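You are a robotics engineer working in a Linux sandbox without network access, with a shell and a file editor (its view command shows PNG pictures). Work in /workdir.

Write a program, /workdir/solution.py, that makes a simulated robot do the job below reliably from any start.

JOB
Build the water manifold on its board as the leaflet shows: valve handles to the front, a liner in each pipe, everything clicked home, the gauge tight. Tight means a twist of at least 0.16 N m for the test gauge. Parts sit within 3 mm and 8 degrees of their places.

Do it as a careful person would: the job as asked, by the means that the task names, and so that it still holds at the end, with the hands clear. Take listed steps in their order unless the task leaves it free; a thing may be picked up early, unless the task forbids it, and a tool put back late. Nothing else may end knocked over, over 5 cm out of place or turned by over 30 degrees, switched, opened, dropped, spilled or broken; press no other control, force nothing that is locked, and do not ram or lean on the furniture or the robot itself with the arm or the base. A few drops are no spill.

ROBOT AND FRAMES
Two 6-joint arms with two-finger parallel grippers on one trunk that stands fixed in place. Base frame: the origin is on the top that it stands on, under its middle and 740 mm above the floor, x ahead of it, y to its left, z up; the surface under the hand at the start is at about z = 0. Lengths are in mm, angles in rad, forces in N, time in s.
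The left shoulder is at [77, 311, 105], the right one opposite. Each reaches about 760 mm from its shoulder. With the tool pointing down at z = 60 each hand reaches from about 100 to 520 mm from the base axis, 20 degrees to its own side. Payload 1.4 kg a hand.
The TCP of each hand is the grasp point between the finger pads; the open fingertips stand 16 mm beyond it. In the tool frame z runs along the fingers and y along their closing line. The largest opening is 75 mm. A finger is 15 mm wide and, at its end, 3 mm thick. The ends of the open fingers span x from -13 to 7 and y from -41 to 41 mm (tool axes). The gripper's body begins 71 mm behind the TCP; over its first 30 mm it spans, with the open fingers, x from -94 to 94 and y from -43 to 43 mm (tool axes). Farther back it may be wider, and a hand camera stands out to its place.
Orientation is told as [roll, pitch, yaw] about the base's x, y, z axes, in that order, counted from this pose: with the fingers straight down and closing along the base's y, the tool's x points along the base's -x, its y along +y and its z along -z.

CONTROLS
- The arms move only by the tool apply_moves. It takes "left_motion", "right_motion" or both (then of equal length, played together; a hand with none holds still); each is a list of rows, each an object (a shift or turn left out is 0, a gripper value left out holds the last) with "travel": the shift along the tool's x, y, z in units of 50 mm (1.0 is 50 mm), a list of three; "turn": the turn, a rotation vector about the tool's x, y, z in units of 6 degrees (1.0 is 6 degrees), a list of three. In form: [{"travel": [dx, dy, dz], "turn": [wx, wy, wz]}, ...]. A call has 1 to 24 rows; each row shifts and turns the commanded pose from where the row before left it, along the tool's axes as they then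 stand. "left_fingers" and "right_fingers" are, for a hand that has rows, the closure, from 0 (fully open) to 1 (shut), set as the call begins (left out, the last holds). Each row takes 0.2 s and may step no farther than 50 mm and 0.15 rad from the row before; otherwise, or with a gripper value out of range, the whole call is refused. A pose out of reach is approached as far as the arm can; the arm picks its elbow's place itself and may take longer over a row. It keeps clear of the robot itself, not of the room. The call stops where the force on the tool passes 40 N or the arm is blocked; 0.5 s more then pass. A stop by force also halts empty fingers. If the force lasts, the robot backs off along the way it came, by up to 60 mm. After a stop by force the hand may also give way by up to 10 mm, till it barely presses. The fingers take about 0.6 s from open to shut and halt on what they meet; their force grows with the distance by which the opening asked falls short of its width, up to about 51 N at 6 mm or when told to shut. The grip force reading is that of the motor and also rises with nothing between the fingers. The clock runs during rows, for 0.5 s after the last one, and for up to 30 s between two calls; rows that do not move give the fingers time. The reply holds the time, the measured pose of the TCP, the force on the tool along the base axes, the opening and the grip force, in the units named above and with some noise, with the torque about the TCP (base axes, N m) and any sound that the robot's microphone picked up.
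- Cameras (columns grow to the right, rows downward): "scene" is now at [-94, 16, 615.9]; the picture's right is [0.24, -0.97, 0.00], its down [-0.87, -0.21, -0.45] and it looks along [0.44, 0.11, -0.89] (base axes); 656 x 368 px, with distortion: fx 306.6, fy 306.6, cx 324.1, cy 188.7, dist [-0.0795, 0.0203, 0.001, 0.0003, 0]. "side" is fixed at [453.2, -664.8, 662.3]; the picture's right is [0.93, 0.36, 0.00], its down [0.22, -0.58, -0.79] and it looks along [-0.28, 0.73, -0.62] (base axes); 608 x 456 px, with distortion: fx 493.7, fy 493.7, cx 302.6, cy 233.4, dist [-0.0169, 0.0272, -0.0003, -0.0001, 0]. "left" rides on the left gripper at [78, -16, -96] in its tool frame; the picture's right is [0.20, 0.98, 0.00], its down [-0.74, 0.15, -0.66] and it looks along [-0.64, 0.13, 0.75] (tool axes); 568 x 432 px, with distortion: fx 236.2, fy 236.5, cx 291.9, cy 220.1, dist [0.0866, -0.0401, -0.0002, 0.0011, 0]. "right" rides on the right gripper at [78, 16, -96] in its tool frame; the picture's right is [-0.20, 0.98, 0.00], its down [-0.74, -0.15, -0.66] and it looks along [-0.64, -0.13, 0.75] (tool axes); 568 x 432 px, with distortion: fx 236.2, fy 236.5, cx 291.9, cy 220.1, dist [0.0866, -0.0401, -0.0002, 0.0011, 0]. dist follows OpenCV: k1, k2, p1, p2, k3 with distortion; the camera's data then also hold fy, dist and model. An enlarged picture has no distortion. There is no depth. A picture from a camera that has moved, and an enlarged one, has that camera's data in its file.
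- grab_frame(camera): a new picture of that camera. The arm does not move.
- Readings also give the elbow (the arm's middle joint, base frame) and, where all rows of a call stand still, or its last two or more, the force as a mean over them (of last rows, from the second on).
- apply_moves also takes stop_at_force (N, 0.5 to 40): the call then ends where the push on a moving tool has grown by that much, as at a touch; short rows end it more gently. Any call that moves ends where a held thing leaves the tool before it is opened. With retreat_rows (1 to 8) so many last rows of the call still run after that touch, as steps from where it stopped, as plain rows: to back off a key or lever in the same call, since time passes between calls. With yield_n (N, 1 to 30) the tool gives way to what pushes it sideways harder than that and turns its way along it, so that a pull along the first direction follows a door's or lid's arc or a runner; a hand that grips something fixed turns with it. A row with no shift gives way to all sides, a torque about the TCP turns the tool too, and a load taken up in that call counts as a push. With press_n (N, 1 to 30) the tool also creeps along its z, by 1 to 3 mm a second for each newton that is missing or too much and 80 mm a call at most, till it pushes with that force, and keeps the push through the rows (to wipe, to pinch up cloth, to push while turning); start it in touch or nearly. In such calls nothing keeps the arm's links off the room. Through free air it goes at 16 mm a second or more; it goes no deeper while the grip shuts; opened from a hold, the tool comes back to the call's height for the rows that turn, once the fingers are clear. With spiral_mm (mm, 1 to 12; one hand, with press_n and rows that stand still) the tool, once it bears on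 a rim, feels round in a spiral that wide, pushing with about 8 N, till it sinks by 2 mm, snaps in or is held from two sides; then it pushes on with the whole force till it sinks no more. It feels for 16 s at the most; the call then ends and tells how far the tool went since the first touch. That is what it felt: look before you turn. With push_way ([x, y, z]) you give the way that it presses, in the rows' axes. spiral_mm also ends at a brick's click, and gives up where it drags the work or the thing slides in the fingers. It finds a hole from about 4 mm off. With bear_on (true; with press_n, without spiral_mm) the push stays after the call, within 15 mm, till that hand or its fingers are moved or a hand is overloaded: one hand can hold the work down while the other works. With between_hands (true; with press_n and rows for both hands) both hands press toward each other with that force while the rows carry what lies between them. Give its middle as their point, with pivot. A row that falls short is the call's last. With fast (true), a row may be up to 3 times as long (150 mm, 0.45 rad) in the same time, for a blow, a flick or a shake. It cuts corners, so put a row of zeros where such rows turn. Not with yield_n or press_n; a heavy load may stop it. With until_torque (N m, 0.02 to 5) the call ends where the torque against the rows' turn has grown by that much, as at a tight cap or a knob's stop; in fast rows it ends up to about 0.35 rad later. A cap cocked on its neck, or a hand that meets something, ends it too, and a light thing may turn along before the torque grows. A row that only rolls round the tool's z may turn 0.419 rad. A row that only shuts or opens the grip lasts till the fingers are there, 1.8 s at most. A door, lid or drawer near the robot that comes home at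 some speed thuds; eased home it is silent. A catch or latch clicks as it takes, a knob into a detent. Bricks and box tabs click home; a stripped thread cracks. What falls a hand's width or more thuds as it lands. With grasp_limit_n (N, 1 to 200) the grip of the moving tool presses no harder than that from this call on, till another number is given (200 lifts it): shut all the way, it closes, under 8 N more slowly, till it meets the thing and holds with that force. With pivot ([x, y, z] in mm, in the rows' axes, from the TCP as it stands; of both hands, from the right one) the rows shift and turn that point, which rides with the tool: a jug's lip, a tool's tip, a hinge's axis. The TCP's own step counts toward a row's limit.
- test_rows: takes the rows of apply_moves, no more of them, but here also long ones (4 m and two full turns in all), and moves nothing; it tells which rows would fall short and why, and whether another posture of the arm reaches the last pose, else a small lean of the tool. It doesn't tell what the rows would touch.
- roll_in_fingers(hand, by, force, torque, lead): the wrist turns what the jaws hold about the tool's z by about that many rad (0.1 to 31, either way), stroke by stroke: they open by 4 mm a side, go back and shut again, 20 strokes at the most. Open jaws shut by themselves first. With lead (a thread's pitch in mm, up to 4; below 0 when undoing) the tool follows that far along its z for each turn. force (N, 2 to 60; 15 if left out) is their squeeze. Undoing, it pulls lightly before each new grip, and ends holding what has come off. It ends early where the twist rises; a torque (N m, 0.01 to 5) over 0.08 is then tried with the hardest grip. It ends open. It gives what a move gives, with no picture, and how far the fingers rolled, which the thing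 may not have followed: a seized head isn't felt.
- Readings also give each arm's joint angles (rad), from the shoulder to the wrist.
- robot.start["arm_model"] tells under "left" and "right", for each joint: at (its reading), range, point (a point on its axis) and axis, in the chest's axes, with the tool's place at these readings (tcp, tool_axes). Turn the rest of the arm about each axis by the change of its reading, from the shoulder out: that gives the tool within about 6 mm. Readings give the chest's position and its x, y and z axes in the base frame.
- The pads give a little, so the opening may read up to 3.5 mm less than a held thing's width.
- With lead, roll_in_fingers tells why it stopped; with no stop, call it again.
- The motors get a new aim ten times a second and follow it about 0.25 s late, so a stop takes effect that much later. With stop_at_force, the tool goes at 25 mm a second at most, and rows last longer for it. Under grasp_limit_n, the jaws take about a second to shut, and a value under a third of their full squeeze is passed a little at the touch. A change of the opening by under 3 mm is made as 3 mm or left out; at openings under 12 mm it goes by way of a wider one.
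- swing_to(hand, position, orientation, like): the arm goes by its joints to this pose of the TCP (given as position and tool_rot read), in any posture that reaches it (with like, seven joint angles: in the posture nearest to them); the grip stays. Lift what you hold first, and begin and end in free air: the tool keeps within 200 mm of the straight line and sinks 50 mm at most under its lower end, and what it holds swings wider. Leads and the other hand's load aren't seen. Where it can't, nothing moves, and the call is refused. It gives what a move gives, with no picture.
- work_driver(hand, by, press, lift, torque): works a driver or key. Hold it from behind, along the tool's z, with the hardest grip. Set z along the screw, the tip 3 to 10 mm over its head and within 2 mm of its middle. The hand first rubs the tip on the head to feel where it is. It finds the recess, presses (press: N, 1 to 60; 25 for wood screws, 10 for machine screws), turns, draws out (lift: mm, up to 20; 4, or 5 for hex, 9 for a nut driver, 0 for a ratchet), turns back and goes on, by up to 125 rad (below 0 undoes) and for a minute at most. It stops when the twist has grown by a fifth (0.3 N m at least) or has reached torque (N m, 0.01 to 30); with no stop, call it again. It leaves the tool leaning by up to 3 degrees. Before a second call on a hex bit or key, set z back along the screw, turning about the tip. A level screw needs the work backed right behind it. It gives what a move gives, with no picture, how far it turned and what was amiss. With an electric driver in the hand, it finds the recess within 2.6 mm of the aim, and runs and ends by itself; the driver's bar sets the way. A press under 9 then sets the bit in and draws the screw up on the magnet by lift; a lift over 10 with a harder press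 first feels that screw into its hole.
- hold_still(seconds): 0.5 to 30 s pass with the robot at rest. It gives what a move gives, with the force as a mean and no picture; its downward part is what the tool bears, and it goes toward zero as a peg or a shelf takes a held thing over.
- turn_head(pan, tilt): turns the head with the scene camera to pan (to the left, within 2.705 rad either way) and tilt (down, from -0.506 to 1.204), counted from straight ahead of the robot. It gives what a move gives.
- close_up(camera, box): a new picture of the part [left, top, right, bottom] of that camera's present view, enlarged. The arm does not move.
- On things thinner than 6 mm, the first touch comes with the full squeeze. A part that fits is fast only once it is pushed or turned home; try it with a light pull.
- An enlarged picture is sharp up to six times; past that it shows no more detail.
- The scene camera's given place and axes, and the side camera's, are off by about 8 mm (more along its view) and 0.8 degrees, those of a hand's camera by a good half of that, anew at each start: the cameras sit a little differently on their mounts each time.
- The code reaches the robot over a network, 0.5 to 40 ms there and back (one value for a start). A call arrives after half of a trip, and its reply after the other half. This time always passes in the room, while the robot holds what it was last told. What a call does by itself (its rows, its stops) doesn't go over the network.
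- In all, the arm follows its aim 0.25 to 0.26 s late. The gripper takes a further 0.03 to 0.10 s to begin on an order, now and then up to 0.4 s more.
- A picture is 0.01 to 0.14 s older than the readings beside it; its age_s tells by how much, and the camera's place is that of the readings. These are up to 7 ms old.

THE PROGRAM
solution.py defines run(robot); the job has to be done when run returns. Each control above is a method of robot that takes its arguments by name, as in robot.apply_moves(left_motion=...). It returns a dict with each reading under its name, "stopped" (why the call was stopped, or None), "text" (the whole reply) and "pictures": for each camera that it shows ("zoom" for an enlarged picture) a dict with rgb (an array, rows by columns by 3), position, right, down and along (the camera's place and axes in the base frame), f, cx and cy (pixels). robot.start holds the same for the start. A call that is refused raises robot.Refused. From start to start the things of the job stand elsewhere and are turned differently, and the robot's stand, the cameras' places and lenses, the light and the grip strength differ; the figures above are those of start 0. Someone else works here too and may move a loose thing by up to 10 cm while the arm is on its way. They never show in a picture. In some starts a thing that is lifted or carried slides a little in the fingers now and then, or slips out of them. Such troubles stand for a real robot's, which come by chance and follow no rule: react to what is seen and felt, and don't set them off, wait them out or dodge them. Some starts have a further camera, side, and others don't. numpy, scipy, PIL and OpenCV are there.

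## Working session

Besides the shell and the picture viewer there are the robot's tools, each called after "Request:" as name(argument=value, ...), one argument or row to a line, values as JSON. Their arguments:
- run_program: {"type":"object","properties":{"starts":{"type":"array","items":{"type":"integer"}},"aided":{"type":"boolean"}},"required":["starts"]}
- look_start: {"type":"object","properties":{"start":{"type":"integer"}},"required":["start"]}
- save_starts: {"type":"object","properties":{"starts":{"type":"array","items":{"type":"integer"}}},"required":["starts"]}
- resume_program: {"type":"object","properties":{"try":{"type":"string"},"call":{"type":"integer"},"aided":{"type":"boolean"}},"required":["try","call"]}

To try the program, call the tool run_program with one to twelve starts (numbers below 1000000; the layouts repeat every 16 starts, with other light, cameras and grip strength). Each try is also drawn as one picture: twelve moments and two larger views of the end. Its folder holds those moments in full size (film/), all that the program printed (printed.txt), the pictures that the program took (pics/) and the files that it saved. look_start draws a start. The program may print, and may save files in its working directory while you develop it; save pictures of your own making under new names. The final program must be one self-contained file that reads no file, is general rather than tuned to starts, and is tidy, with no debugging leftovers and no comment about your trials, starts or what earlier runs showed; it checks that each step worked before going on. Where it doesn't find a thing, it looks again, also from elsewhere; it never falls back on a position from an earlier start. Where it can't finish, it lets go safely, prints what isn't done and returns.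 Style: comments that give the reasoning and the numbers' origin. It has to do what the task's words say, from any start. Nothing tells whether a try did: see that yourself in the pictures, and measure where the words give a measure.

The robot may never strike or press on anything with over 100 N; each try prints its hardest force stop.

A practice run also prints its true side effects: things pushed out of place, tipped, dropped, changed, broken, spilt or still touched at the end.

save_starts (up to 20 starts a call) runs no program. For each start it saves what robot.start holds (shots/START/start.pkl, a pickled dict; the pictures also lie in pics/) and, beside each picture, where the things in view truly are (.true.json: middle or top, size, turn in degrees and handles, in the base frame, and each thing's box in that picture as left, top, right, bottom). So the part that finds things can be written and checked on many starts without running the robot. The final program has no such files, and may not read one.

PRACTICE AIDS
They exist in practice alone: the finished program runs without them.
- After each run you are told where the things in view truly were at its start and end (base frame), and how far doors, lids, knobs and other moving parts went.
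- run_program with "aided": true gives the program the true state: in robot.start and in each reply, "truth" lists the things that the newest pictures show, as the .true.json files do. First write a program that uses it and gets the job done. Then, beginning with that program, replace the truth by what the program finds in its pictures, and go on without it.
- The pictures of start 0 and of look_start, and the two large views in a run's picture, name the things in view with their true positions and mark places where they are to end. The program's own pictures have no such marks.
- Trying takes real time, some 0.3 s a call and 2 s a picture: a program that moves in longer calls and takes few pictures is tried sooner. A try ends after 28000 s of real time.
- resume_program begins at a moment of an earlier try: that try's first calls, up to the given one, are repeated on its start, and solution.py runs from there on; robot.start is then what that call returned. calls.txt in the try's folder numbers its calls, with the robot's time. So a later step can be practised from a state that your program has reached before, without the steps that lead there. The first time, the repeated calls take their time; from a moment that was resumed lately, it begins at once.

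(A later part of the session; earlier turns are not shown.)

```bash
cd /workdir; cat src/a_geo.py src/b_models.py
```

```text
"""Builds the water manifold of the leaflet with two soft arms.

The arms' readings are off by more than the parts' fits allow, so every move that matters is
aimed by sight. One Kalman filter holds the poses of all things together with the errors of the
arms and of the camera mounts; each picture refines it by matching the edges of simple models.
Lengths are in mm, angles in rad, forces in N.
"""
from collections import namedtuple

import cv2
import numpy as np
from scipy.sparse.csgraph import dijkstra
from scipy.spatial import ConvexHull

UP = np.array([0.0, 0.0, 1.0])
DEG = np.pi / 180


class Trouble(Exception):
    """A step that cannot be finished."""


# ---------------------------------------------------------------------------------------------
# Poses, as 4 x 4 matrices
# ---------------------------------------------------------------------------------------------

def spin(axis, angle):
    """Rotation about the x (0), y (1) or z (2) axis; an array of angles gives a stack."""
    angle = np.asarray(angle, float)
    i, j = (axis + 1) % 3, (axis + 2) % 3
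    pose = np.zeros(angle.shape + (4, 4))
    pose[..., axis, axis] = pose[..., 3, 3] = 1
    pose[..., i, i] = pose[..., j, j] = np.cos(angle)
    pose[..., j, i] = np.sin(angle)
    pose[..., i, j] = -np.sin(angle)
    return pose


def shift(x=0.0, y=0.0, z=0.0):
    """Translation; arrays give a stack."""
    offset = np.stack(np.broadcast_arrays(x, y, z), -1)
    pose = np.zeros(offset.shape[:-1] + (4, 4)) + np.eye(4)
    pose[..., :3, 3] = offset
    return pose


def nudge(six):
    """The pose given by a shift and a rotation vector."""
    pose = shift(*six[:3])
    pose[:3, :3] = cv2.Rodrigues(np.array(six[3:], float))[0]
    return pose


def as_six(pose):
    """The inverse of nudge, exact also for the smallest turns."""
    rot = pose[:3, :3]
    half = np.array([rot[2, 1] - rot[1, 2], rot[0, 2] - rot[2, 0], rot[1, 0] - rot[0, 1]]) / 2
    turn = half if np.trace(rot) > 2.9999 else cv2.Rodrigues(np.ascontiguousarray(rot))[0][:, 0]
    return np.r_[pose[:3, 3], turn]


def inverse(pose):
    back = np.zeros_like(pose)
    back[..., :3, :3] = np.swapaxes(pose[..., :3, :3], -1, -2)
    back[..., :3, 3:] = -back[..., :3, :3] @ pose[..., :3, 3:]
    back[..., 3, 3] = 1
    return back


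def carry(pose, points):
    """Points (n, 3) taken along by a pose or by a stack of poses."""
    return points @ np.swapaxes(pose[..., :3, :3], -1, -2) + pose[..., None, :3, 3]


def twist_map(pose):
    """Turns a small move in the pose's own axes into the same move about the base's origin."""
    rot = pose[:3, :3]
    out = np.zeros((6, 6))
    out[:3, :3] = out[3:, 3:] = rot
    out[:3, 3:] = np.cross(pose[:3, 3], rot.T).T
    return out


def length(vectors):
    return np.linalg.norm(vectors, axis=-1)


def unit(vectors):
    return vectors / np.maximum(length(vectors), 1e-9)[..., None]


def wrap(angle):
    return (angle + np.pi) % (2 * np.pi) - np.pi


def heading(pose):
    return np.arctan2(pose[1, 0], pose[0, 0])


def lean(pose):
    """Angle between a pose's z axis and the vertical."""
    return np.arccos(np.clip(pose[2, 2], -1, 1))


# ---------------------------------------------------------------------------------------------
# Shapes: convex solids that hide and obstruct, edges to match, and spots of known colour
# ---------------------------------------------------------------------------------------------

class Solid:
    def __init__(self, corners):
        hull = ConvexHull(corners)
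        self.corners = hull.points[hull.vertices]
        self.faces = hull.points[hull.simplices]
        self.planes = np.unique(hull.equations.round(4), axis=0)
        self.centre = (self.corners.min(0) + self.corners.max(0)) / 2
        self.radius = length(self.corners - self.centre).max()

    def hides(self, eye, points, grow):
        """Which sight lines from the eye to the points pass through the solid, grown by so much."""
        rays = unit(points - eye)
        along = rays @ (self.centre - eye)
        aside = np.sum((self.centre - eye) ** 2) - along ** 2
        near = np.flatnonzero(aside < (self.radius + 2 * abs(grow)) ** 2)
        hidden = np.zeros(len(points), bool)
        if len(near):
            first = self.planes[:, :3] @ eye + self.planes[:, 3] - grow
            last = points[near] @ self.planes[:, :3].T + self.planes[:, 3] - grow
            cut = first / (first - last + 1e-9)
            enter = np.where(first > 0, np.where(last > 0, 2, cut), 0).max(1)
            leave = np.where(last > 0, cut, 1).min(1, where=first <= 0, initial=1)
            hidden[near] = enter < leave
        return hidden

    def skin(self, spacing):
        """Points all over the surface, about so far apart."""
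        points = [self.corners]
        for a, b, c in self.faces:
            n = int(length(np.array([b - a, c - a, c - b])).max() / spacing * 1.5) + 1
            i, j = np.array([(i, j) for i in range(n + 1) for j in range(n + 1 - i)]).T / n
            points.append(a + np.outer(i, b - a) + np.outer(j, c - a))
        points = np.vstack(points)
        return points[np.unique(np.floor(points / spacing), axis=0, return_index=True)[1]]


class Shape:
    """A thing's model in its own frame, with its edges sampled `step` apart."""

    def __init__(self, step):
        self.step = step
        self.solids = []
        self.edges = np.zeros((0, 7))   # point, direction, number of the edge
        self.flanks = np.zeros((0, 6))  # point on a round solid's axis, radius, slope, number
        self.spots = np.zeros((0, 4))   # point, number of the colour
        self.count = 0
        self.skins = {}

    def solid(self, corners):
        self.solids.append(Solid(np.array(corners, float)))

    def box(self, xs, ys, zs):
        self.solid([(x, y, z) for x in xs for y in ys for z in zs])

    def edge(self, points, directions):
        rows = np.c_[points, directions, np.full(len(points), self.count)]
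        self.edges = np.vstack([self.edges, rows])
        self.count += 1

    def lines(self, *corners):
        corners = np.array(corners, float)
        for a, b in zip(corners, corners[1:]):
            n = max(2, int(length(b - a) / self.step))
            self.edge(a + np.outer((np.arange(n) + 1) / (n + 1), b - a), [unit(b - a)] * n)

    def ring(self, radius, z, at=(0, 0)):
        round_ = circle(max(10, int(2 * np.pi * radius / self.step)))
        self.edge(radius * round_ + [*at, z], np.cross(UP, round_))

    def frame(self, xs, ys, z):
        self.lines(*[(xs[i], ys[j], z) for i, j in ((0, 0), (1, 0), (1, 1), (0, 1), (0, 0))])

    def paint(self, colour, points):
        rows = np.c_[points, np.full(len(points), list(COLOURS).index(colour))]
        self.spots = np.vstack([self.spots, rows])

    def patch(self, colour, xs, ys, zs, counts):
        """Spots spread over a rectangle: so many along each axis."""
        axes = [lo + (hi - lo) * (np.arange(n) + 0.5) / n for (lo, hi), n in zip((xs, ys, zs), counts)]
        self.paint(colour, np.stack(np.meshgrid(*axes), -1).reshape(-1, 3))

    def block(self, xs, ys, zs, foot=True):
        """A box with its edges, those round its foot unless they are known not to show."""
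        self.box(xs, ys, zs)
        for z in zs[0 if foot else 1:]:
            self.frame(xs, ys, z)
        for x in xs:
            for y in ys:
                self.lines((x, y, zs[0]), (x, y, zs[1]))

    def tube(self, radius, zs, colour=None, at=(0, 0), top_radius=None):
        """An upright cylinder or cone, whose outline depends on where it is seen from."""
        slope = ((top_radius or radius) - radius) / (zs[1] - zs[0])
        self.solid(np.vstack([(radius + slope * (z - zs[0])) * circle(12) + [*at, z] for z in zs]))
        n = max(2, int((zs[1] - zs[0]) / self.step))
        z = np.linspace(*zs, n + 2)[1:-1]
        rows = [(*at, h, radius + slope * (h - zs[0]), slope, self.count) for h in z]
        self.flanks = np.vstack([self.flanks, rows])
        self.count += 2
        if colour:
            for h in np.linspace(*zs, int((zs[1] - zs[0]) / 12) + 3)[1:-1]:
                self.paint(colour, (radius + slope * (h - zs[0])) * circle(8) + [*at, h])

    def hides(self, eye, points, grow):
        hidden = np.zeros(len(points), bool)
        for solid in self.solids:
            hidden |= solid.hides(eye, points, grow)
        return hidden

    def seen_from(self, eye):
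        """The edge samples and the spots that the shape itself does not hide from the eye."""
        axis, (radius, slope, number) = self.flanks[:, :3], self.flanks[:, 3:].T
        sight = eye - axis
        cosine = (radius + slope * sight[:, 2]) / np.maximum(length(sight[:, :2]), 1e-6)
        edges = [self.edges]
        for side in (0, 1):
            angle = np.arctan2(sight[:, 1], sight[:, 0]) + (2 * side - 1) * np.arccos(np.clip(cosine, -1, 1))
            out = np.c_[np.cos(angle), np.sin(angle), 0 * angle]
            rows = np.c_[axis + radius[:, None] * out, unit(slope[:, None] * out + UP), number + side]
            edges.append(rows[abs(cosine) < 1])
        edges = np.vstack(edges)
        # The solids are shrunk a little, so that they do not hide what lies on their own faces.
        hidden = self.hides(eye, np.vstack([edges[:, :3], self.spots[:, :3]]), -0.15)
        return edges[~hidden[:len(edges)]], self.spots[~hidden[len(edges):]]

    def corners(self):
        return np.vstack([solid.corners for solid in self.solids])

    def middle(self):
        return (self.corners().min(0) + self.corners().max(0)) / 2

    def skin(self, spacing):
        if spacing not in self.skins:
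            self.skins[spacing] = np.vstack([solid.skin(spacing) for solid in self.solids])
        return self.skins[spacing]


def circle(n):
    angle = (np.arange(n) + 0.5) * 2 * np.pi / n
    return np.c_[np.cos(angle), np.sin(angle), np.zeros(n)]


# ---------------------------------------------------------------------------------------------
# The things of the job. Sizes were measured in enlarged pictures from several sides. A thing's
# origin lies under its middle, z up, as it stands on the table.
# ---------------------------------------------------------------------------------------------

# Ranges of hue (degrees), saturation and brightness (the table's being 1) after white balance.
COLOURS = {
    'red': ((-14, 9), (0.55, 1.0), (0.5, 9)),
    'blue': ((200, 236), (0.42, 1.0), (0.4, 9)),
    'white': (None, (0.0, 0.2), (1.15, 9)),
    'orange': ((14, 30), (0.6, 1.0), (0.85, 9)),
    'brass': ((31, 52), (0.58, 1.0), (0.25, 3.0)),
    'copper': ((12, 29), (0.55, 1.0), (0.3, 9)),
    'wood': ((22, 44), (0.22, 0.55), (0.8, 9)),
    'brown': ((8, 28), (0.35, 0.7), (0.35, 1.5)),
    'cream': ((25, 65), (0.08, 0.35), (1.1, 9)),
    'black': (None, (0.0, 0.3), (0.0, 0.7)),
}
OUTLETS = ('red', 'blue', 'white', 'orange')    # from the gauge's end, as on the leaflet
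STUB_Y = dict(zip(OUTLETS, (52.0, -4.0, -60.0, -116.0)))
PORT_Y, PORT_TOP, STUB_TOP = 112.0, 38.9, 51.0
PIN_X, PIN_Y, PIN_TOP = 22.0, 163.0, 67.5
BOARD_TOP, CRADLE_FLOOR, CRADLE_TOP = 18.4, 30.0, 56.0
RACK_HOLES = (63.0, 21.0, -21.0, -63.0)
GAUGE_REST, PIPE_REST, LINER_REST = 8.0, 6.0, 8.0     # heights of their feet in holder and racks


def board_shape():
    shape = Shape(4)
    shape.block((-54.9, 54.9), (-199.9, 199.9), (0, 17), foot=False)
    shape.patch('wood', (-25, 55), (-145, 145), (BOARD_TOP, BOARD_TOP), (3, 8, 1))
    for colour, y in STUB_Y.items():
        shape.frame((-47.4, -32.4), (y - 15, y + 15), BOARD_TOP)
        if colour != 'white':
            shape.patch(colour, (-46, -33), (y - 14, y + 14), (BOARD_TOP, BOARD_TOP), (2, 3, 1))
    shape.frame((-46.45, -31.45), (86, 138), BOARD_TOP)
    for end in (-1, 1):
        ys = sorted((150 * end, 181 * end))
        shape.box((-13.5, 13.5), ys, (BOARD_TOP, CRADLE_FLOOR))
        shape.box((-13.5, 13.5), (176 * end, 181 * end), (BOARD_TOP, 53))
        for side in (-1, 1):
            xs = sorted((13.5 * side, 29.9 * side))
            shape.block(xs, ys, (BOARD_TOP, CRADLE_TOP))
            shape.patch('black', xs, ys, (CRADLE_TOP, CRADLE_TOP), (2, 2, 1))
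            shape.tube(3.01, (CRADLE_TOP, 66), at=(PIN_X * side, PIN_Y * end))
            shape.ring(2.9, 66.1, (PIN_X * side, PIN_Y * end))
            shape.ring(3.6, BOARD_TOP, (43 * side, 186 * end))
    return shape


def bar_shape():
    shape = Shape(3)
    shape.block((-13, 13), (-174.3, 174.3), (1, 24.1))
    shape.patch('brass', (-13, 13), (-175, 175), (25, 25), (2, 14, 1))
    shape.paint('brass', 9 * circle(10) + [0, PORT_Y, PORT_TOP])
    for y in STUB_Y.values():
        shape.tube(7.72, (29, 49.1), 'copper', at=(0, y))
        shape.ring(7.75, 49.2, (0, y))
        shape.ring(5.8, STUB_TOP, (0, y))
        shape.paint('black', 4.5 * circle(5) + [0, y, STUB_TOP])
        shape.paint('copper', 6.7 * circle(5) + [0, y, STUB_TOP])
    shape.tube(11.4, (25, PORT_TOP), at=(0, PORT_Y))
    shape.ring(11.4, PORT_TOP, (0, PORT_Y))
    shape.ring(6.5, PORT_TOP, (0, PORT_Y))
    return shape


def clamp_shape():
    shape = Shape(2)
    shape.block((-29.8, 29.8), (-11.9, 11.9), (0, 12.2))
    shape.box((-13, 13), (-7, 7), (12.2, 17))
    shape.patch('black', (-30, 30), (-12, 12), (13, 13), (8, 4, 1))
    for side in (-1, 1):
        shape.ring(3.1, 12.5, (PIN_X * side, 0))
    return shape


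def gauge_shape():
    shape = Shape(2.5)
    shape.tube(6.5, (0, 23.5))
    shape.tube(24.8, (23.3, 44))
    shape.ring(24.8, 23.3)
    shape.ring(22.5, 45)
    shape.paint('white', np.vstack([radius * circle(10) + [0, 0, 45] for radius in (8, 15)]))
    return shape


def holder_shape():
    shape = Shape(3)
    shape.block((-25, 25), (-25, 25), (0, 22))
    return shape


def valve_shape(colour):
    """Its handle points along -x."""
    shape = Shape(1.8)
    shape.tube(12.9, (0, 17), 'brass')
    shape.tube(12.3, (17, 43))
    shape.tube(12.9, (43, 57.2), 'brass')
    shape.tube(13.3, (57.2, 66), colour)
    for radius, z in ((13.3, 57.2), (13.3, 66), (9.2, 66)):
        shape.ring(radius, z)
    shape.paint(colour, 11.2 * circle(10) + [0, 0, 66])
    # The handle is a plate with round edges.
    shape.box((-21.7 - 3.05, -21.7 + 3.05), (-5.1, 5.1), (24, 60))
    for y in (-5.1, 5.1):
        shape.tube(3.05, (24, 60), at=(-21.7, y))
    for x in (-24.8, -18.6):
        shape.patch(colour, (x, x), (-6, 6), (34, 60), (1, 3, 4))
    shape.patch(colour, (-22, -22), (-6, 6), (60, 60), (1, 3, 1))
    return shape


def pipe_shape(colour):
    shape = Shape(1.8)
    shape.tube(7.8, (0, 84), colour)
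    for radius, z in ((7.8, 0), (7.8, 84), (5.8, 84)):
        shape.ring(radius, z)
    return shape


def liner_shape():
    shape = Shape(1.2)
    shape.tube(5.87, (0, 18.5), 'cream')
    shape.tube(7.6, (18.5, 20))
    for radius, z in ((5.87, 0), (7.6, 20), (4.5, 20)):
        shape.ring(radius, z)
    shape.paint('cream', 6 * circle(8) + [0, 0, 20])
    return shape


def cap_shape(colour):
    shape = Shape(1.6)
    shape.tube(12.7, (0, 26.8), colour)
    shape.tube(12.7, (26.8, 31), top_radius=9.6)
    for radius, z in ((12.7, 5), (12.7, 26.8), (9.6, 31)):
        shape.ring(radius, z)
    shape.paint(colour, 6 * circle(8) + [0, 0, 31])
    return shape


def rack_shape(colour, half_width, top):
    shape = Shape(4)
    shape.block((-half_width, half_width), (-95, 95), (0, top))
    for x in (-1, 1):
        shape.patch(colour, (x * (half_width - 4),) * 2, (-95, 95), (top, top), (1, 9, 1))
    return shape


def leaflet_shape():
    """An A3 sheet that leans back from its lower edge; the slices keep its solids close to it."""
    shape = Shape(10)
    slope = spin(1, 27.5 * DEG)
    corners = carry(slope, np.array([(0, -212, 0), (0, 212, 0), (0, 212, 300), (0, -212, 300.0)]))
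    shape.lines(*corners, corners[0])
    shape.paint('white', carry(slope, np.array([(0, y, z) for y in (-207, 207) for z in range(5, 300, 29)], float)))
    shape.paint('white', carry(slope, np.array([(0, y, z) for z in (4, 296) for y in range(-180, 200, 40)], float)))
    for z in range(0, 300, 20):
        shape.solid(carry(slope, np.array([(x, y, z + h) for x in (0, 4) for y in (-212, 212) for h in (0, 20)], float)))
    return shape


# ---------------------------------------------------------------------------------------------
# The robot's own shape, from the data sheet's outlines and from pictures
# ---------------------------------------------------------------------------------------------

def finger_shape(side):
    """A finger in tool axes, with its pad in the plane y = 0."""
    shape = Shape(2.5)
    # Cross sections: z, x and y of the rear edge, and the thickness at the front edge (x = 6.5).
    sections = ((15, -4.4, 0, 2.6), (1, -17.1, 0, 5.2), (-13, -28, 0.9, 7.7), (-41, -55.3, 2.7, 19.5), (-71, -88, 5, 20))
    for pair in zip(sections, sections[1:]):
        shape.solid([(x, side * y, z) for z, rear, inner, thick in pair
                     for x, y in ((6.5, 0), (6.5, thick), (rear, inner), (rear, thick))])
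    shape.lines((6.5, 3.1 * side, 13), (6.5, 7.7 * side, -13), (6.5, 19.5 * side, -41))
    shape.lines((-6.2, 0, 13), (-17.1, 0, 1), (-55.3, 2.7 * side, -41))
    shape.lines((-3, 0, 15), (4.5, 0, 15), (4.5, 2.5 * side, 15))
    return shape


def palm_shape():
    """The fingers' rail, the motor behind it and the wrist's housing, in tool axes."""
    shape = Shape(5)
    shape.box((-94, 8), (-58, 58), (-96, -66))
    shape.tube(32, (-195, -96), at=(-44, 0))
    return shape


def camera_shape(side):
    """The hand camera on its stalk, with room for the play in its mount."""
    shape = Shape(5)
    centre = shift(84, 17 * side, -104) @ spin(2, 0.2 * side) @ spin(1, -0.71)
    shape.solid(carry(centre, np.array([(x, y, z) for x in (-17, 17) for y in (-17, 17) for z in (-17, 17)], float)))
    shape.solid([(x, y0 + y, z0 + z) for x, y0, z0 in ((-20, 0, -125), (80, 17 * side, -104))
                 for y in (-6, 6) for z in (-6, 6)])
    return shape


def link_shape(xs, half_width, zs):
    shape = Shape(5)
    shape.box(xs, (-half_width, half_width), zs)
    return shape


def post_shape(radius, top):
    shape = Shape(5)
    shape.tube(radius, (0, top))
    return shape
```

```bash
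cd /workdir; cat src/h_plan.py src/i_job.py dev/x4.py
```

```text
# ---------------------------------------------------------------------------------------------
# Choosing the hand and the grasp
# ---------------------------------------------------------------------------------------------

Grip = namedtuple('Grip', 'width point pad headings alike depth push')
Move = namedtuple('Move', 'cost hand grasp parent seat')
HEADINGS = np.arange(0, 360, 15)
PITCHES = np.arange(-20, 61, 5)

# For each kind of part: its width in the fingers; a point of it, and the point of the pads (x, z)
# that goes there; the headings from which it can be taken; the turns that leave it looking the same;
# how deep it goes into its seat; and the hardest push that it may need.
GRIPS = {
    'bar': Grip(26, (0, -4, 15.5), (0, 3), (90, 270), (0,), CRADLE_TOP - CRADLE_FLOOR, 10),
    'clamp': Grip(24, (0, 0, 10), (0.5, 9), (0, 180), (0, 180), PIN_TOP - CRADLE_TOP, 35),
    'gauge': Grip(50, (0, 0, 38), (0, 0), HEADINGS, HEADINGS, 10.5, 5),
    'valve': Grip(26, (0, 0, 55), (-1, 0), (330, 345, 0, 15, 30), (0,), 20, 35),
    'pipe': Grip(15.8, (0, 0, 70), (-1, 0), HEADINGS, HEADINGS, 22, 35),
    'liner': Grip(15.2, (0, 0, 19.2), (1.5, 10.5), HEADINGS, HEADINGS, 18.5, 15),
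    'cap': Grip(26, (0, 0, 20), (-1, 3), HEADINGS, HEADINGS, 22, 35),
}
SPARE = 14      # how much wider than a part the fingers go down round it
HOVER = 14      # how high over its seat's mouth a part arrives
DETOUR = 4      # the cost of setting a part down on its way


def grasps(kind):
    """The tool's pose in the part's frame, for each pitch and heading."""
    grip = GRIPS[kind]
    return (shift(*grip.point) @ spin(2, HEADINGS * DEG) @ spin(1, np.pi - PITCHES[:, None] * DEG)
            @ shift(-grip.pad[0], 0, -grip.pad[1]))


class Planner:
    def __init__(self, world):
        self.world = world

    def rises(self, name, pose):
        """How far over its grasp the hand looks at a part, and how far it lifts it."""
        heights = carry(pose, self.world.things[name].shape.corners())[:, 2]
        tips = carry(pose, np.array([GRIPS[kind_of(name)].point]))[0, 2] - 17 + GRIPS[kind_of(name)].pad[1]
        return max(Room.LOOSE_TOP, heights.max()) + 14 - tips, (100 if kind_of(name) == 'pipe' else 80) - heights.min()

    def raised(self, hand, tools, rise):
        """Tool poses so much higher, leaning outward where the wrist would else be at its stop."""
        poses = shift(z=rise) @ tools
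        wrist = self.world.read_for(hand, np.nan_to_num(posture(hand, poses), nan=1.0))[..., 3]
        out = poses[..., :2, 3] - arm_base(hand)[:2, 3]
        yaw = np.arctan2(out[..., 1], out[..., 0])
        turn = spin(2, yaw) @ spin(1, -np.clip(wrist + 0.16 - JOINT_HIGH[3], 0, 0.25)) @ spin(2, -yaw)
        poses[..., :3, :3] = (turn @ poses)[..., :3, :3]
        return poses

    def rate(self, room, name, pose, stops, opening, push=0.0):
        """The cost of each grasp for a part at a pose: by the joints' room and the gaps round the hand.

        Each stop is a rise over the pose and the floor that the hand has to clear there.
        """
        hand, tools = room.hand, pose @ grasps(kind_of(name))
        costs = np.zeros(tools.shape[:2])
        for rise, floor in stops:
            true = posture(hand, self.raised(hand, tools, rise) if floor else shift(z=rise) @ tools)
            live = np.isfinite(costs) & (joint_room(true) > -0.1)
            costs[~live] = np.inf
            if not live.any():
                break
            true = true[live]
            read = self.world.read_for(hand, true)
            slack = joint_room(read) - 0.035
            if push and rise == stops[0][0]:
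                slack = np.minimum(slack, joint_room(read + give(hand, read, -push * UP)))
            tips, rest = room.clearance(true, opening, None, floor)
            gap = np.minimum(tips - 2, rest - 4)
            cost = 0.5 * np.exp(-np.maximum(slack, 0) / 0.04) + 1.5 * np.exp(-np.maximum(gap, 0) / 4) + 0.1 * abs(true[:, 4:] - [np.pi / 2, 0]) @ [2, 0.5]
            costs[live] += np.where((slack > 0) & (gap > 0), cost, np.inf)
        return costs

    def taking(self, room, name, pose, headings=None):
        look, lift = self.rises(name, pose)
        stops = [(3, 0), (25, 0), (look, Room.LOOSE_TOP), (lift, Room.LOOSE_TOP)]
        grip = GRIPS[kind_of(name)]
        costs = self.rate(room, name, pose, stops, grip.width + SPARE)
        return np.where(np.isin(HEADINGS, grip.headings if headings is None else headings), costs, np.inf)

    def seating(self, room, name, pose):
        grip = GRIPS[kind_of(name)]
        stops = [(11 if kind_of(name) == 'liner' else 4, 0), (grip.depth + HOVER, 0)]
        # A pitched hand pushes with its weak wrist, and its camera sees the seat from the side.
        costs = self.rate(room, name, pose, stops, grip.width + 10, grip.push) + (PITCHES[:, None] / 25) ** 2
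        if kind_of(name) == 'gauge':
            costs[PITCHES != 0] = np.inf
        return costs

    def best(self, hand, name, taking, leaving, parent, seat, turns):
        """The cheapest grasp that serves at both ends, with the part left in any of these turns."""
        total = np.array([taking + np.roll(leaving, -list(HEADINGS).index(turn), 1) for turn in turns])
        turn, pitch, heading_ = np.unravel_index(total.argmin(), total.shape)
        return Move(total.min(), hand, grasps(kind_of(name))[pitch, heading_], parent, seat @ spin(2, turns[turn] * DEG))

    def resting_places(self, room):
        """A few places on the table with free room round them, the best for both arms first."""
        x, y = np.meshgrid(np.arange(130, 400, 10.0), np.arange(-450, 450, 10.0))
        places = np.c_[x.ravel(), y.ravel(), np.full(x.size, 30.0)]
        free = room.gaps(places[:, None] + np.vstack([20 * circle(6), 45 * circle(12)]) - [0, 0, 20], -30).min(1)
        reach = np.array([length(places[:, :2] - arm_base(hand)[:2, 3]) for hand in SIDE])
        costs = np.where((free > 0) & (reach.min(0) > 190), reach.max(0) - 4 * free, np.inf)
        for _ in range(4):
            place = places[costs.argmin()]
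            if np.isfinite(costs.min()):
                yield shift(*place[:2])
            costs[length(places - place) < 70] = np.inf

    def plan(self, name, parent, seat, at_work, arrived):
        """The next move of a part: to its seat, or else to a place from which it can be taken there."""
        world, grip = self.world, GRIPS[kind_of(name)]
        rooms = {hand: Room(world, hand, [name, *SIDE]) for hand in SIDE}
        # Changing arms takes time, so the one that is at work is preferred.
        taking = {hand: self.taking(rooms[hand], name, world.pose(name)) + 0.8 * (hand != at_work) for hand in SIDE}
        if arrived:     # over the part already, the hand keeps its turn unless another is much better
            alike = np.sum((world.pose(name) @ grasps(kind_of(name)))[..., :3, :3] * world.pose(at_work)[:3, :3], (2, 3))
            taking[at_work] += np.minimum(3 - alike, 1)
        seating = {hand: self.seating(rooms[hand], name, world.pose(parent) @ seat) for hand in SIDE}
        moves = [self.best(hand, name, taking[hand], seating[hand], parent, seat, grip.alike) for hand in SIDE]
        if min(move.cost for move in moves) > DETOUR + 2:
            for place in self.resting_places(rooms['left']):
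                there = {hand: self.taking(rooms[hand], name, place, HEADINGS) for hand in SIDE}
                for turn in HEADINGS[::2] if len(grip.alike) < 3 else (0,):
                    allowed = np.where(np.isin(HEADINGS, grip.headings), 0, np.inf)
                    onward = min(self.best(hand, name, np.roll(there[hand], -list(HEADINGS).index(turn), 1) + allowed,
                                           seating[hand], parent, seat, grip.alike).cost for hand in SIDE)
                    for hand in SIDE:
                        move = self.best(hand, name, taking[hand], there[hand], 'table', place,
                                         (turn,) if len(grip.alike) < 3 else grip.alike)
                        moves.append(move._replace(cost=move.cost + onward + DETOUR))
        move = min(moves, key=lambda move: move.cost)
        if not np.isfinite(move.cost):
            raise Trouble(f'no grasp takes the {name} to its place')
        return move


# ---------------------------------------------------------------------------------------------
# The job
# ---------------------------------------------------------------------------------------------

BAR_WEIGHT = 6.5


def steps():
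    """The leaflet's steps: each part, the thing it sits on, and its pose there."""
    yield 'bar', 'board', shift(z=CRADLE_FLOOR)
    yield 'first clamp', 'board', shift(0, PIN_Y, CRADLE_TOP)
    yield 'second clamp', 'board', shift(0, -PIN_Y, CRADLE_TOP)
    yield 'gauge', 'bar', shift(0, PORT_Y, PORT_TOP - GRIPS['gauge'].depth)
    for colour in OUTLETS:
        yield colour + ' valve', 'bar', shift(0, STUB_Y[colour], STUB_TOP - GRIPS['valve'].depth)
    for kind, under, top in (('pipe', 'valve', 66), ('liner', 'pipe', 84), ('cap', 'pipe', 85.5)):
        for colour in OUTLETS:
            yield f'{colour} {kind}', f'{colour} {under}', shift(z=top - GRIPS[kind].depth)


class Job:
    def __init__(self, robot):
        self.rig = Rig(robot)
        self.world = self.rig.world
        self.finder, self.planner = Finder(self.rig), Planner(self.world)
        self.hand = None    # the one at work; the other is parked

    def use(self, hand):
        if self.hand not in (hand, None):
            self.rig.park(self.hand)
        self.hand = hand

    def approach(self, name, parent, seat):
        """Brings a hand over a part, and returns the move once the part is seen right under it."""
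        world, rig = self.world, self.rig
        seen = False
        for _ in range(8):
            if not self.finder.known(name):
                self.finder.look_again()
                self.hand, seen = None, False
            if not self.finder.known(name):
                raise Trouble(f'the {name} is not to be found')
            move = self.planner.plan(name, parent, seat, self.hand, seen)
            pose = world.pose(name)
            above = self.planner.raised(move.hand, pose @ move.grasp, self.planner.rises(name, pose)[0])
            off = as_six(inverse(world.pose(move.hand)) @ above)
            if seen and move.hand == self.hand and length(off[:3]) < 30 and length(off[3:]) < 0.6:
                return move, above
            self.use(move.hand)
            rig.travel(move.hand, posture(move.hand, above), GRIPS[kind_of(name)].width + SPARE)
            seen = self.finder.spot(move.hand, name)
        raise Trouble(f'the {name} cannot be made out')

    def pick(self, name, parent, seat):
        world, rig, grip = self.world, self.rig, GRIPS[kind_of(name)]
        move, above = self.approach(name, parent, seat)
        hand, pose = move.hand, world.pose(name)
        tool = pose @ move.grasp
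        rig.steer(hand, above, 25)
        rig.steer(hand, shift(z=15) @ tool, 20)
        rig.servo(hand, tool, 1.0 if kind_of(name) == 'liner' else 1.8, pace=10)
        if not grip.width - 4 < rig.set_fingers(hand, 0) < grip.width + 2:
            raise Trouble(f'the fingers did not close on the {name}')
        # The flat fingers square the part up and centre it; only its place in their plane stays.
        off = as_six(inverse(world.pose(hand)) @ tool) * [1, 0, 1, 0, 1, 0]
        world.put(name, hand, nudge(off) @ inverse(move.grasp), np.zeros(6))
        self.finder.loosen(name, 1.5)
        rig.weight[hand] = BAR_WEIGHT * (name == 'bar')
        rig.steer(hand, shift(z=25) @ tool, 12)
        rig.servo(hand, self.planner.raised(hand, tool, self.planner.rises(name, pose)[1]), 6, pace=25)
        return move

    def held(self, name):
        """A held part's pose in the tool."""
        return inverse(self.world.pose(self.hand)) @ self.world.pose(name)

    def over(self, name, move, rise):
        """The tool's pose that has the held part so high over its seat."""
        return self.world.pose(move.parent) @ move.seat @ shift(z=rise) @ inverse(self.held(name))

    def offset(self, name, move):
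        """Where a part is thought to be, against its seat."""
        return as_six(inverse(self.world.pose(move.parent) @ move.seat) @ self.world.pose(name))

    def foot(self, name):
        """The lowest corners of a held part, in the tool."""
        corners = self.world.things[name].shape.corners()
        return carry(self.held(name), corners[corners[:, 2] < 2])

    def height(self, name, move):
        """How high the highest point of a held part's foot is over its seat."""
        seat = self.world.pose(move.parent) @ move.seat
        return carry(inverse(seat) @ self.world.pose(self.hand), self.foot(name))[:, 2].max()

    def sight(self, name):
        if not self.finder.sight(self.hand, name):
            raise Trouble(f'the {name} or its seat cannot be made out')

    def bring(self, name, move, rise):
        """Carries the held part to so high over its seat, and looks at both."""
        load = self.world.things[name].shape, self.held(name)
        self.rig.travel(self.hand, posture(self.hand, self.over(name, move, rise)), load=load)
        self.sight(name)

    def enter(self, name, move):
        """Gets the held part's foot into its seat. Where it lands on the rim, it is lifted and aimed anew."""
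        rig, hand, mouth = self.rig, self.hand, GRIPS[kind_of(name)].depth
        self.bring(name, move, mouth + HOVER)
        # A miss that the pictures do not show is searched for on a small circle.
        for aside in np.vstack([np.zeros((2, 3)), 1.3 * circle(6)[[0, 3, 1, 4, 2, 5]]]):
            rig.servo(hand, shift(*aside) @ self.over(name, move, mouth + 5), 1.5, self.foot(name))
            self.sight(name)
            rig.servo(hand, shift(*aside) @ self.over(name, move, mouth + 2.5), 0.6, self.foot(name))
            for rise in (mouth - 3, mouth - 8):
                rig.steer(hand, shift(*aside) @ self.over(name, move, rise), 4, free=False)
            if name == 'bar':
                # The cradles' end walls have no lead-in: an end that lands on one is slid off it.
                for along in (0, 4, -4, 0):
                    rig.steer(hand, self.over(name, move._replace(seat=move.seat @ shift(y=along)), 14), 4, free=False)
            self.sight(name)
            if self.height(name, move) < mouth - (4.5 if name == 'bar' else 2.5):
                return
        raise Trouble(f'the {name} does not enter its seat')

    def lower(self, name, move):
        """Lowers the held part till it is home or holds the hand up."""
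        for rise in np.arange(self.offset(name, move)[2] - 7, -9, -7):
            self.rig.steer(self.hand, self.over(name, move, max(rise, -4)), 4, free=False)
            if self.offset(name, move)[2] > rise + 5:
                break

    def let_go(self, name, move):
        """Opens the fingers with the arm slack, and draws the hand up and clear."""
        world, rig, hand = self.world, self.rig, self.hand
        rig.weight[hand] = 0.0
        rig.play(hand, [rig.lead(hand, world.q[hand], 0.5)] * 2)
        world.put(name, move.parent, move.seat, (0.3, 0.3, 0.5, 0.008, 0.008, 0.1 * (kind_of(name) == 'valve')))
        rig.set_fingers(hand, GRIPS[kind_of(name)].width + 12)
        self.withdraw(name)

    def withdraw(self, name):
        world, rig, hand = self.world, self.rig, self.hand
        top = carry(world.pose(name), world.things[name].shape.corners())[:, 2].max()
        tool = world.pose(hand)
        rig.steer(hand, shift(z=12) @ tool, 8)
        rig.steer(hand, self.planner.raised(hand, tool, max(top, Room.LOOSE_TOP) + 30 - tool[2, 3]), 20)

    def screw(self, move):
        """Screws the gauge in, stroke by stroke, and tightens it."""
        world, rig, hand = self.world, self.rig, self.hand
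        level = list(PITCHES).index(0)
        seat = world.pose('bar') @ move.seat
        tools = seat @ shift(z=2) @ grasps('gauge')[level]
        free = np.isfinite(self.planner.seating(Room(world, hand, ['gauge', *SIDE]), 'gauge', seat)[level])
        # A stroke goes clockwise over the longest run of headings that the arm has room for.
        joined = free & np.roll(free, 1) & (abs(np.diff(posture(hand, tools)[np.arange(-1, len(tools)), 5])) < 1)
        runs = [np.argmin(np.roll(joined, -1 - i)[::-1]) for i in range(len(tools))]
        first, stroke = tools[np.argmax(runs)], max(runs) * 15 * DEG
        if stroke < 0.5:
            raise Trouble('there is no room to turn the gauge')

        def turn(start, end, push=0.0):
            """Turns the tool clockwise about the port. Returns the twist, by the lag of the wrist's roll."""
            angles = np.linspace(start, end, int(abs(end - start) / 0.13) + 2)[1:]
            lag = rig.follow(hand, seat @ spin(2, -angles) @ inverse(seat) @ first, push)
            return SIDE[hand] * lag[5] * STIFFNESS[5] / 1000

        def regrip(angle, squeeze):
            rig.set_fingers(hand, GRIPS['gauge'].width + 12)
            turn(angle, 0)
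            rig.servo(hand, first, 1.5)
            if abs(rig.set_fingers(hand, 0, squeeze) - GRIPS['gauge'].width) > 4:
                raise Trouble('the gauge is out of its port')

        world.put('gauge', 'bar', move.seat, (0.3, 0.3, 0.5, 0.008, 0.008, 0))
        angle = (heading(first) - heading(world.pose(hand)) + 0.2) % (2 * np.pi) - 0.2
        # The thread has four turns. A grip of 8 N slips at about 0.25 N m, which ends the free run
        # gently; one of 20 N slips at about 0.55 N m, well over the twist asked for and friction.
        for _ in range(int(6 * 2 * np.pi / stroke) + 3):
            regrip(angle, 8)
            angle = stroke
            if turn(0, stroke, 2) > 0.15:
                regrip(angle, 20)
                twists = []
                for angle in np.arange(0.1, 0.51, 0.1):
                    twists.append(turn(angle - 0.1, angle))
                if max(twists) > 0.35:
                    return
        raise Trouble('the gauge does not get tight')

    def fit(self, name, parent, seat):
        """One part, from where it lies to its seat."""
        move = self.pick(name, parent, seat)
        while move.parent == 'table':
            self.bring(name, move, 30)
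            self.lower(name, move)
            self.let_go(name, move)
            self.world.doubt(self.world.things[name].slot, (2, 2, 0, 0, 0, 0))
            move = self.pick(name, parent, seat)
        self.enter(name, move)
        if name == 'gauge':
            self.screw(move)
        else:
            self.lower(name, move)
            if kind_of(name) not in ('bar', 'liner') and not self.rig.press(self.hand, self.over(name, move, 0)):
                raise Trouble(f'the {name} does not snap home')
        self.let_go(name, move)
        return move
def off(name,move):
    o=_JOB.offset(name,move); return 'off %s'%((o*[1,1,1,1e3,1e3,1e3]).round(1))
def wrapm(cls,m,after):
    f=getattr(cls,m)
    def g(s,*a,**k):
        r=f(s,*a,**k); after(r,*a); return r
    setattr(cls,m,g)
_MV=[None]
wrapm(Job,'pick',lambda r,name,*a:(_MV.__setitem__(0,r),pr('picked',name,'width',_JOB.world.opening[r.hand]),checkpoint(name+' picked',move=tuple(r),name=name)))
wrapm(Job,'sight',lambda r,name:pr('sight',off(name,_MV[0]),true_of(name)))
wrapm(Job,'lower',lambda r,name,move:pr('lowered',off(name,move)))
_play=Rig.play; _PRESS=[0]
def _pl(s,hand,*a,**k):
    r=_play(s,hand,*a,**k)
    if _PRESS[0]: pr('  push',s.reply[hand+'_force'],s.reply[hand+'_wrist_torque'],(s.world.pose(hand)[:3,3]-_PRESS[0][0][:3,3]).round(1),true_of(_NAME[0]).split(' est')[0])
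    return r
Rig.play=_pl; _press=Rig.press; _NAME=[None]
def _pr(s,hand,pose):
    _PRESS[0]=(pose,) if PUSHLOG else 0
    try: r=_press(s,hand,pose)
    finally: _PRESS[0]=0
    pr('pressed',r); return r
Rig.press=_pr
def after(job,name,move):
    w=job.world; v=job.rig.view(job.hand); w.doubt(w.things[name].slot,(0,0,3,0,0,0)); job.finder.settle(v,job.finder.in_sight(v)); pr('DONE',name,off(name,move),true_of(name)); checkpoint(name+' done',name=name)
VERB=0; LAST=14; PUSHLOG=1
def run(robot):
    job,S=start_job(robot); todo=list(steps())[:LAST]
    try:
        if not S: job.finder.survey(); checkpoint('survey')
        elif 'name' in S:
            todo=todo[[t[0] for t in todo].index(S['name'])+('move' not in S):]
            if 'move' in S:
                def once(*a): del job.pick; _MV[0]=Move(*S['move']); return _MV[0]
                job.pick=once
        for st in todo: _NAME[0]=st[0]; after(job,st[0],job.fit(*st))
    except Exception: pr(traceback.format_exc())
```

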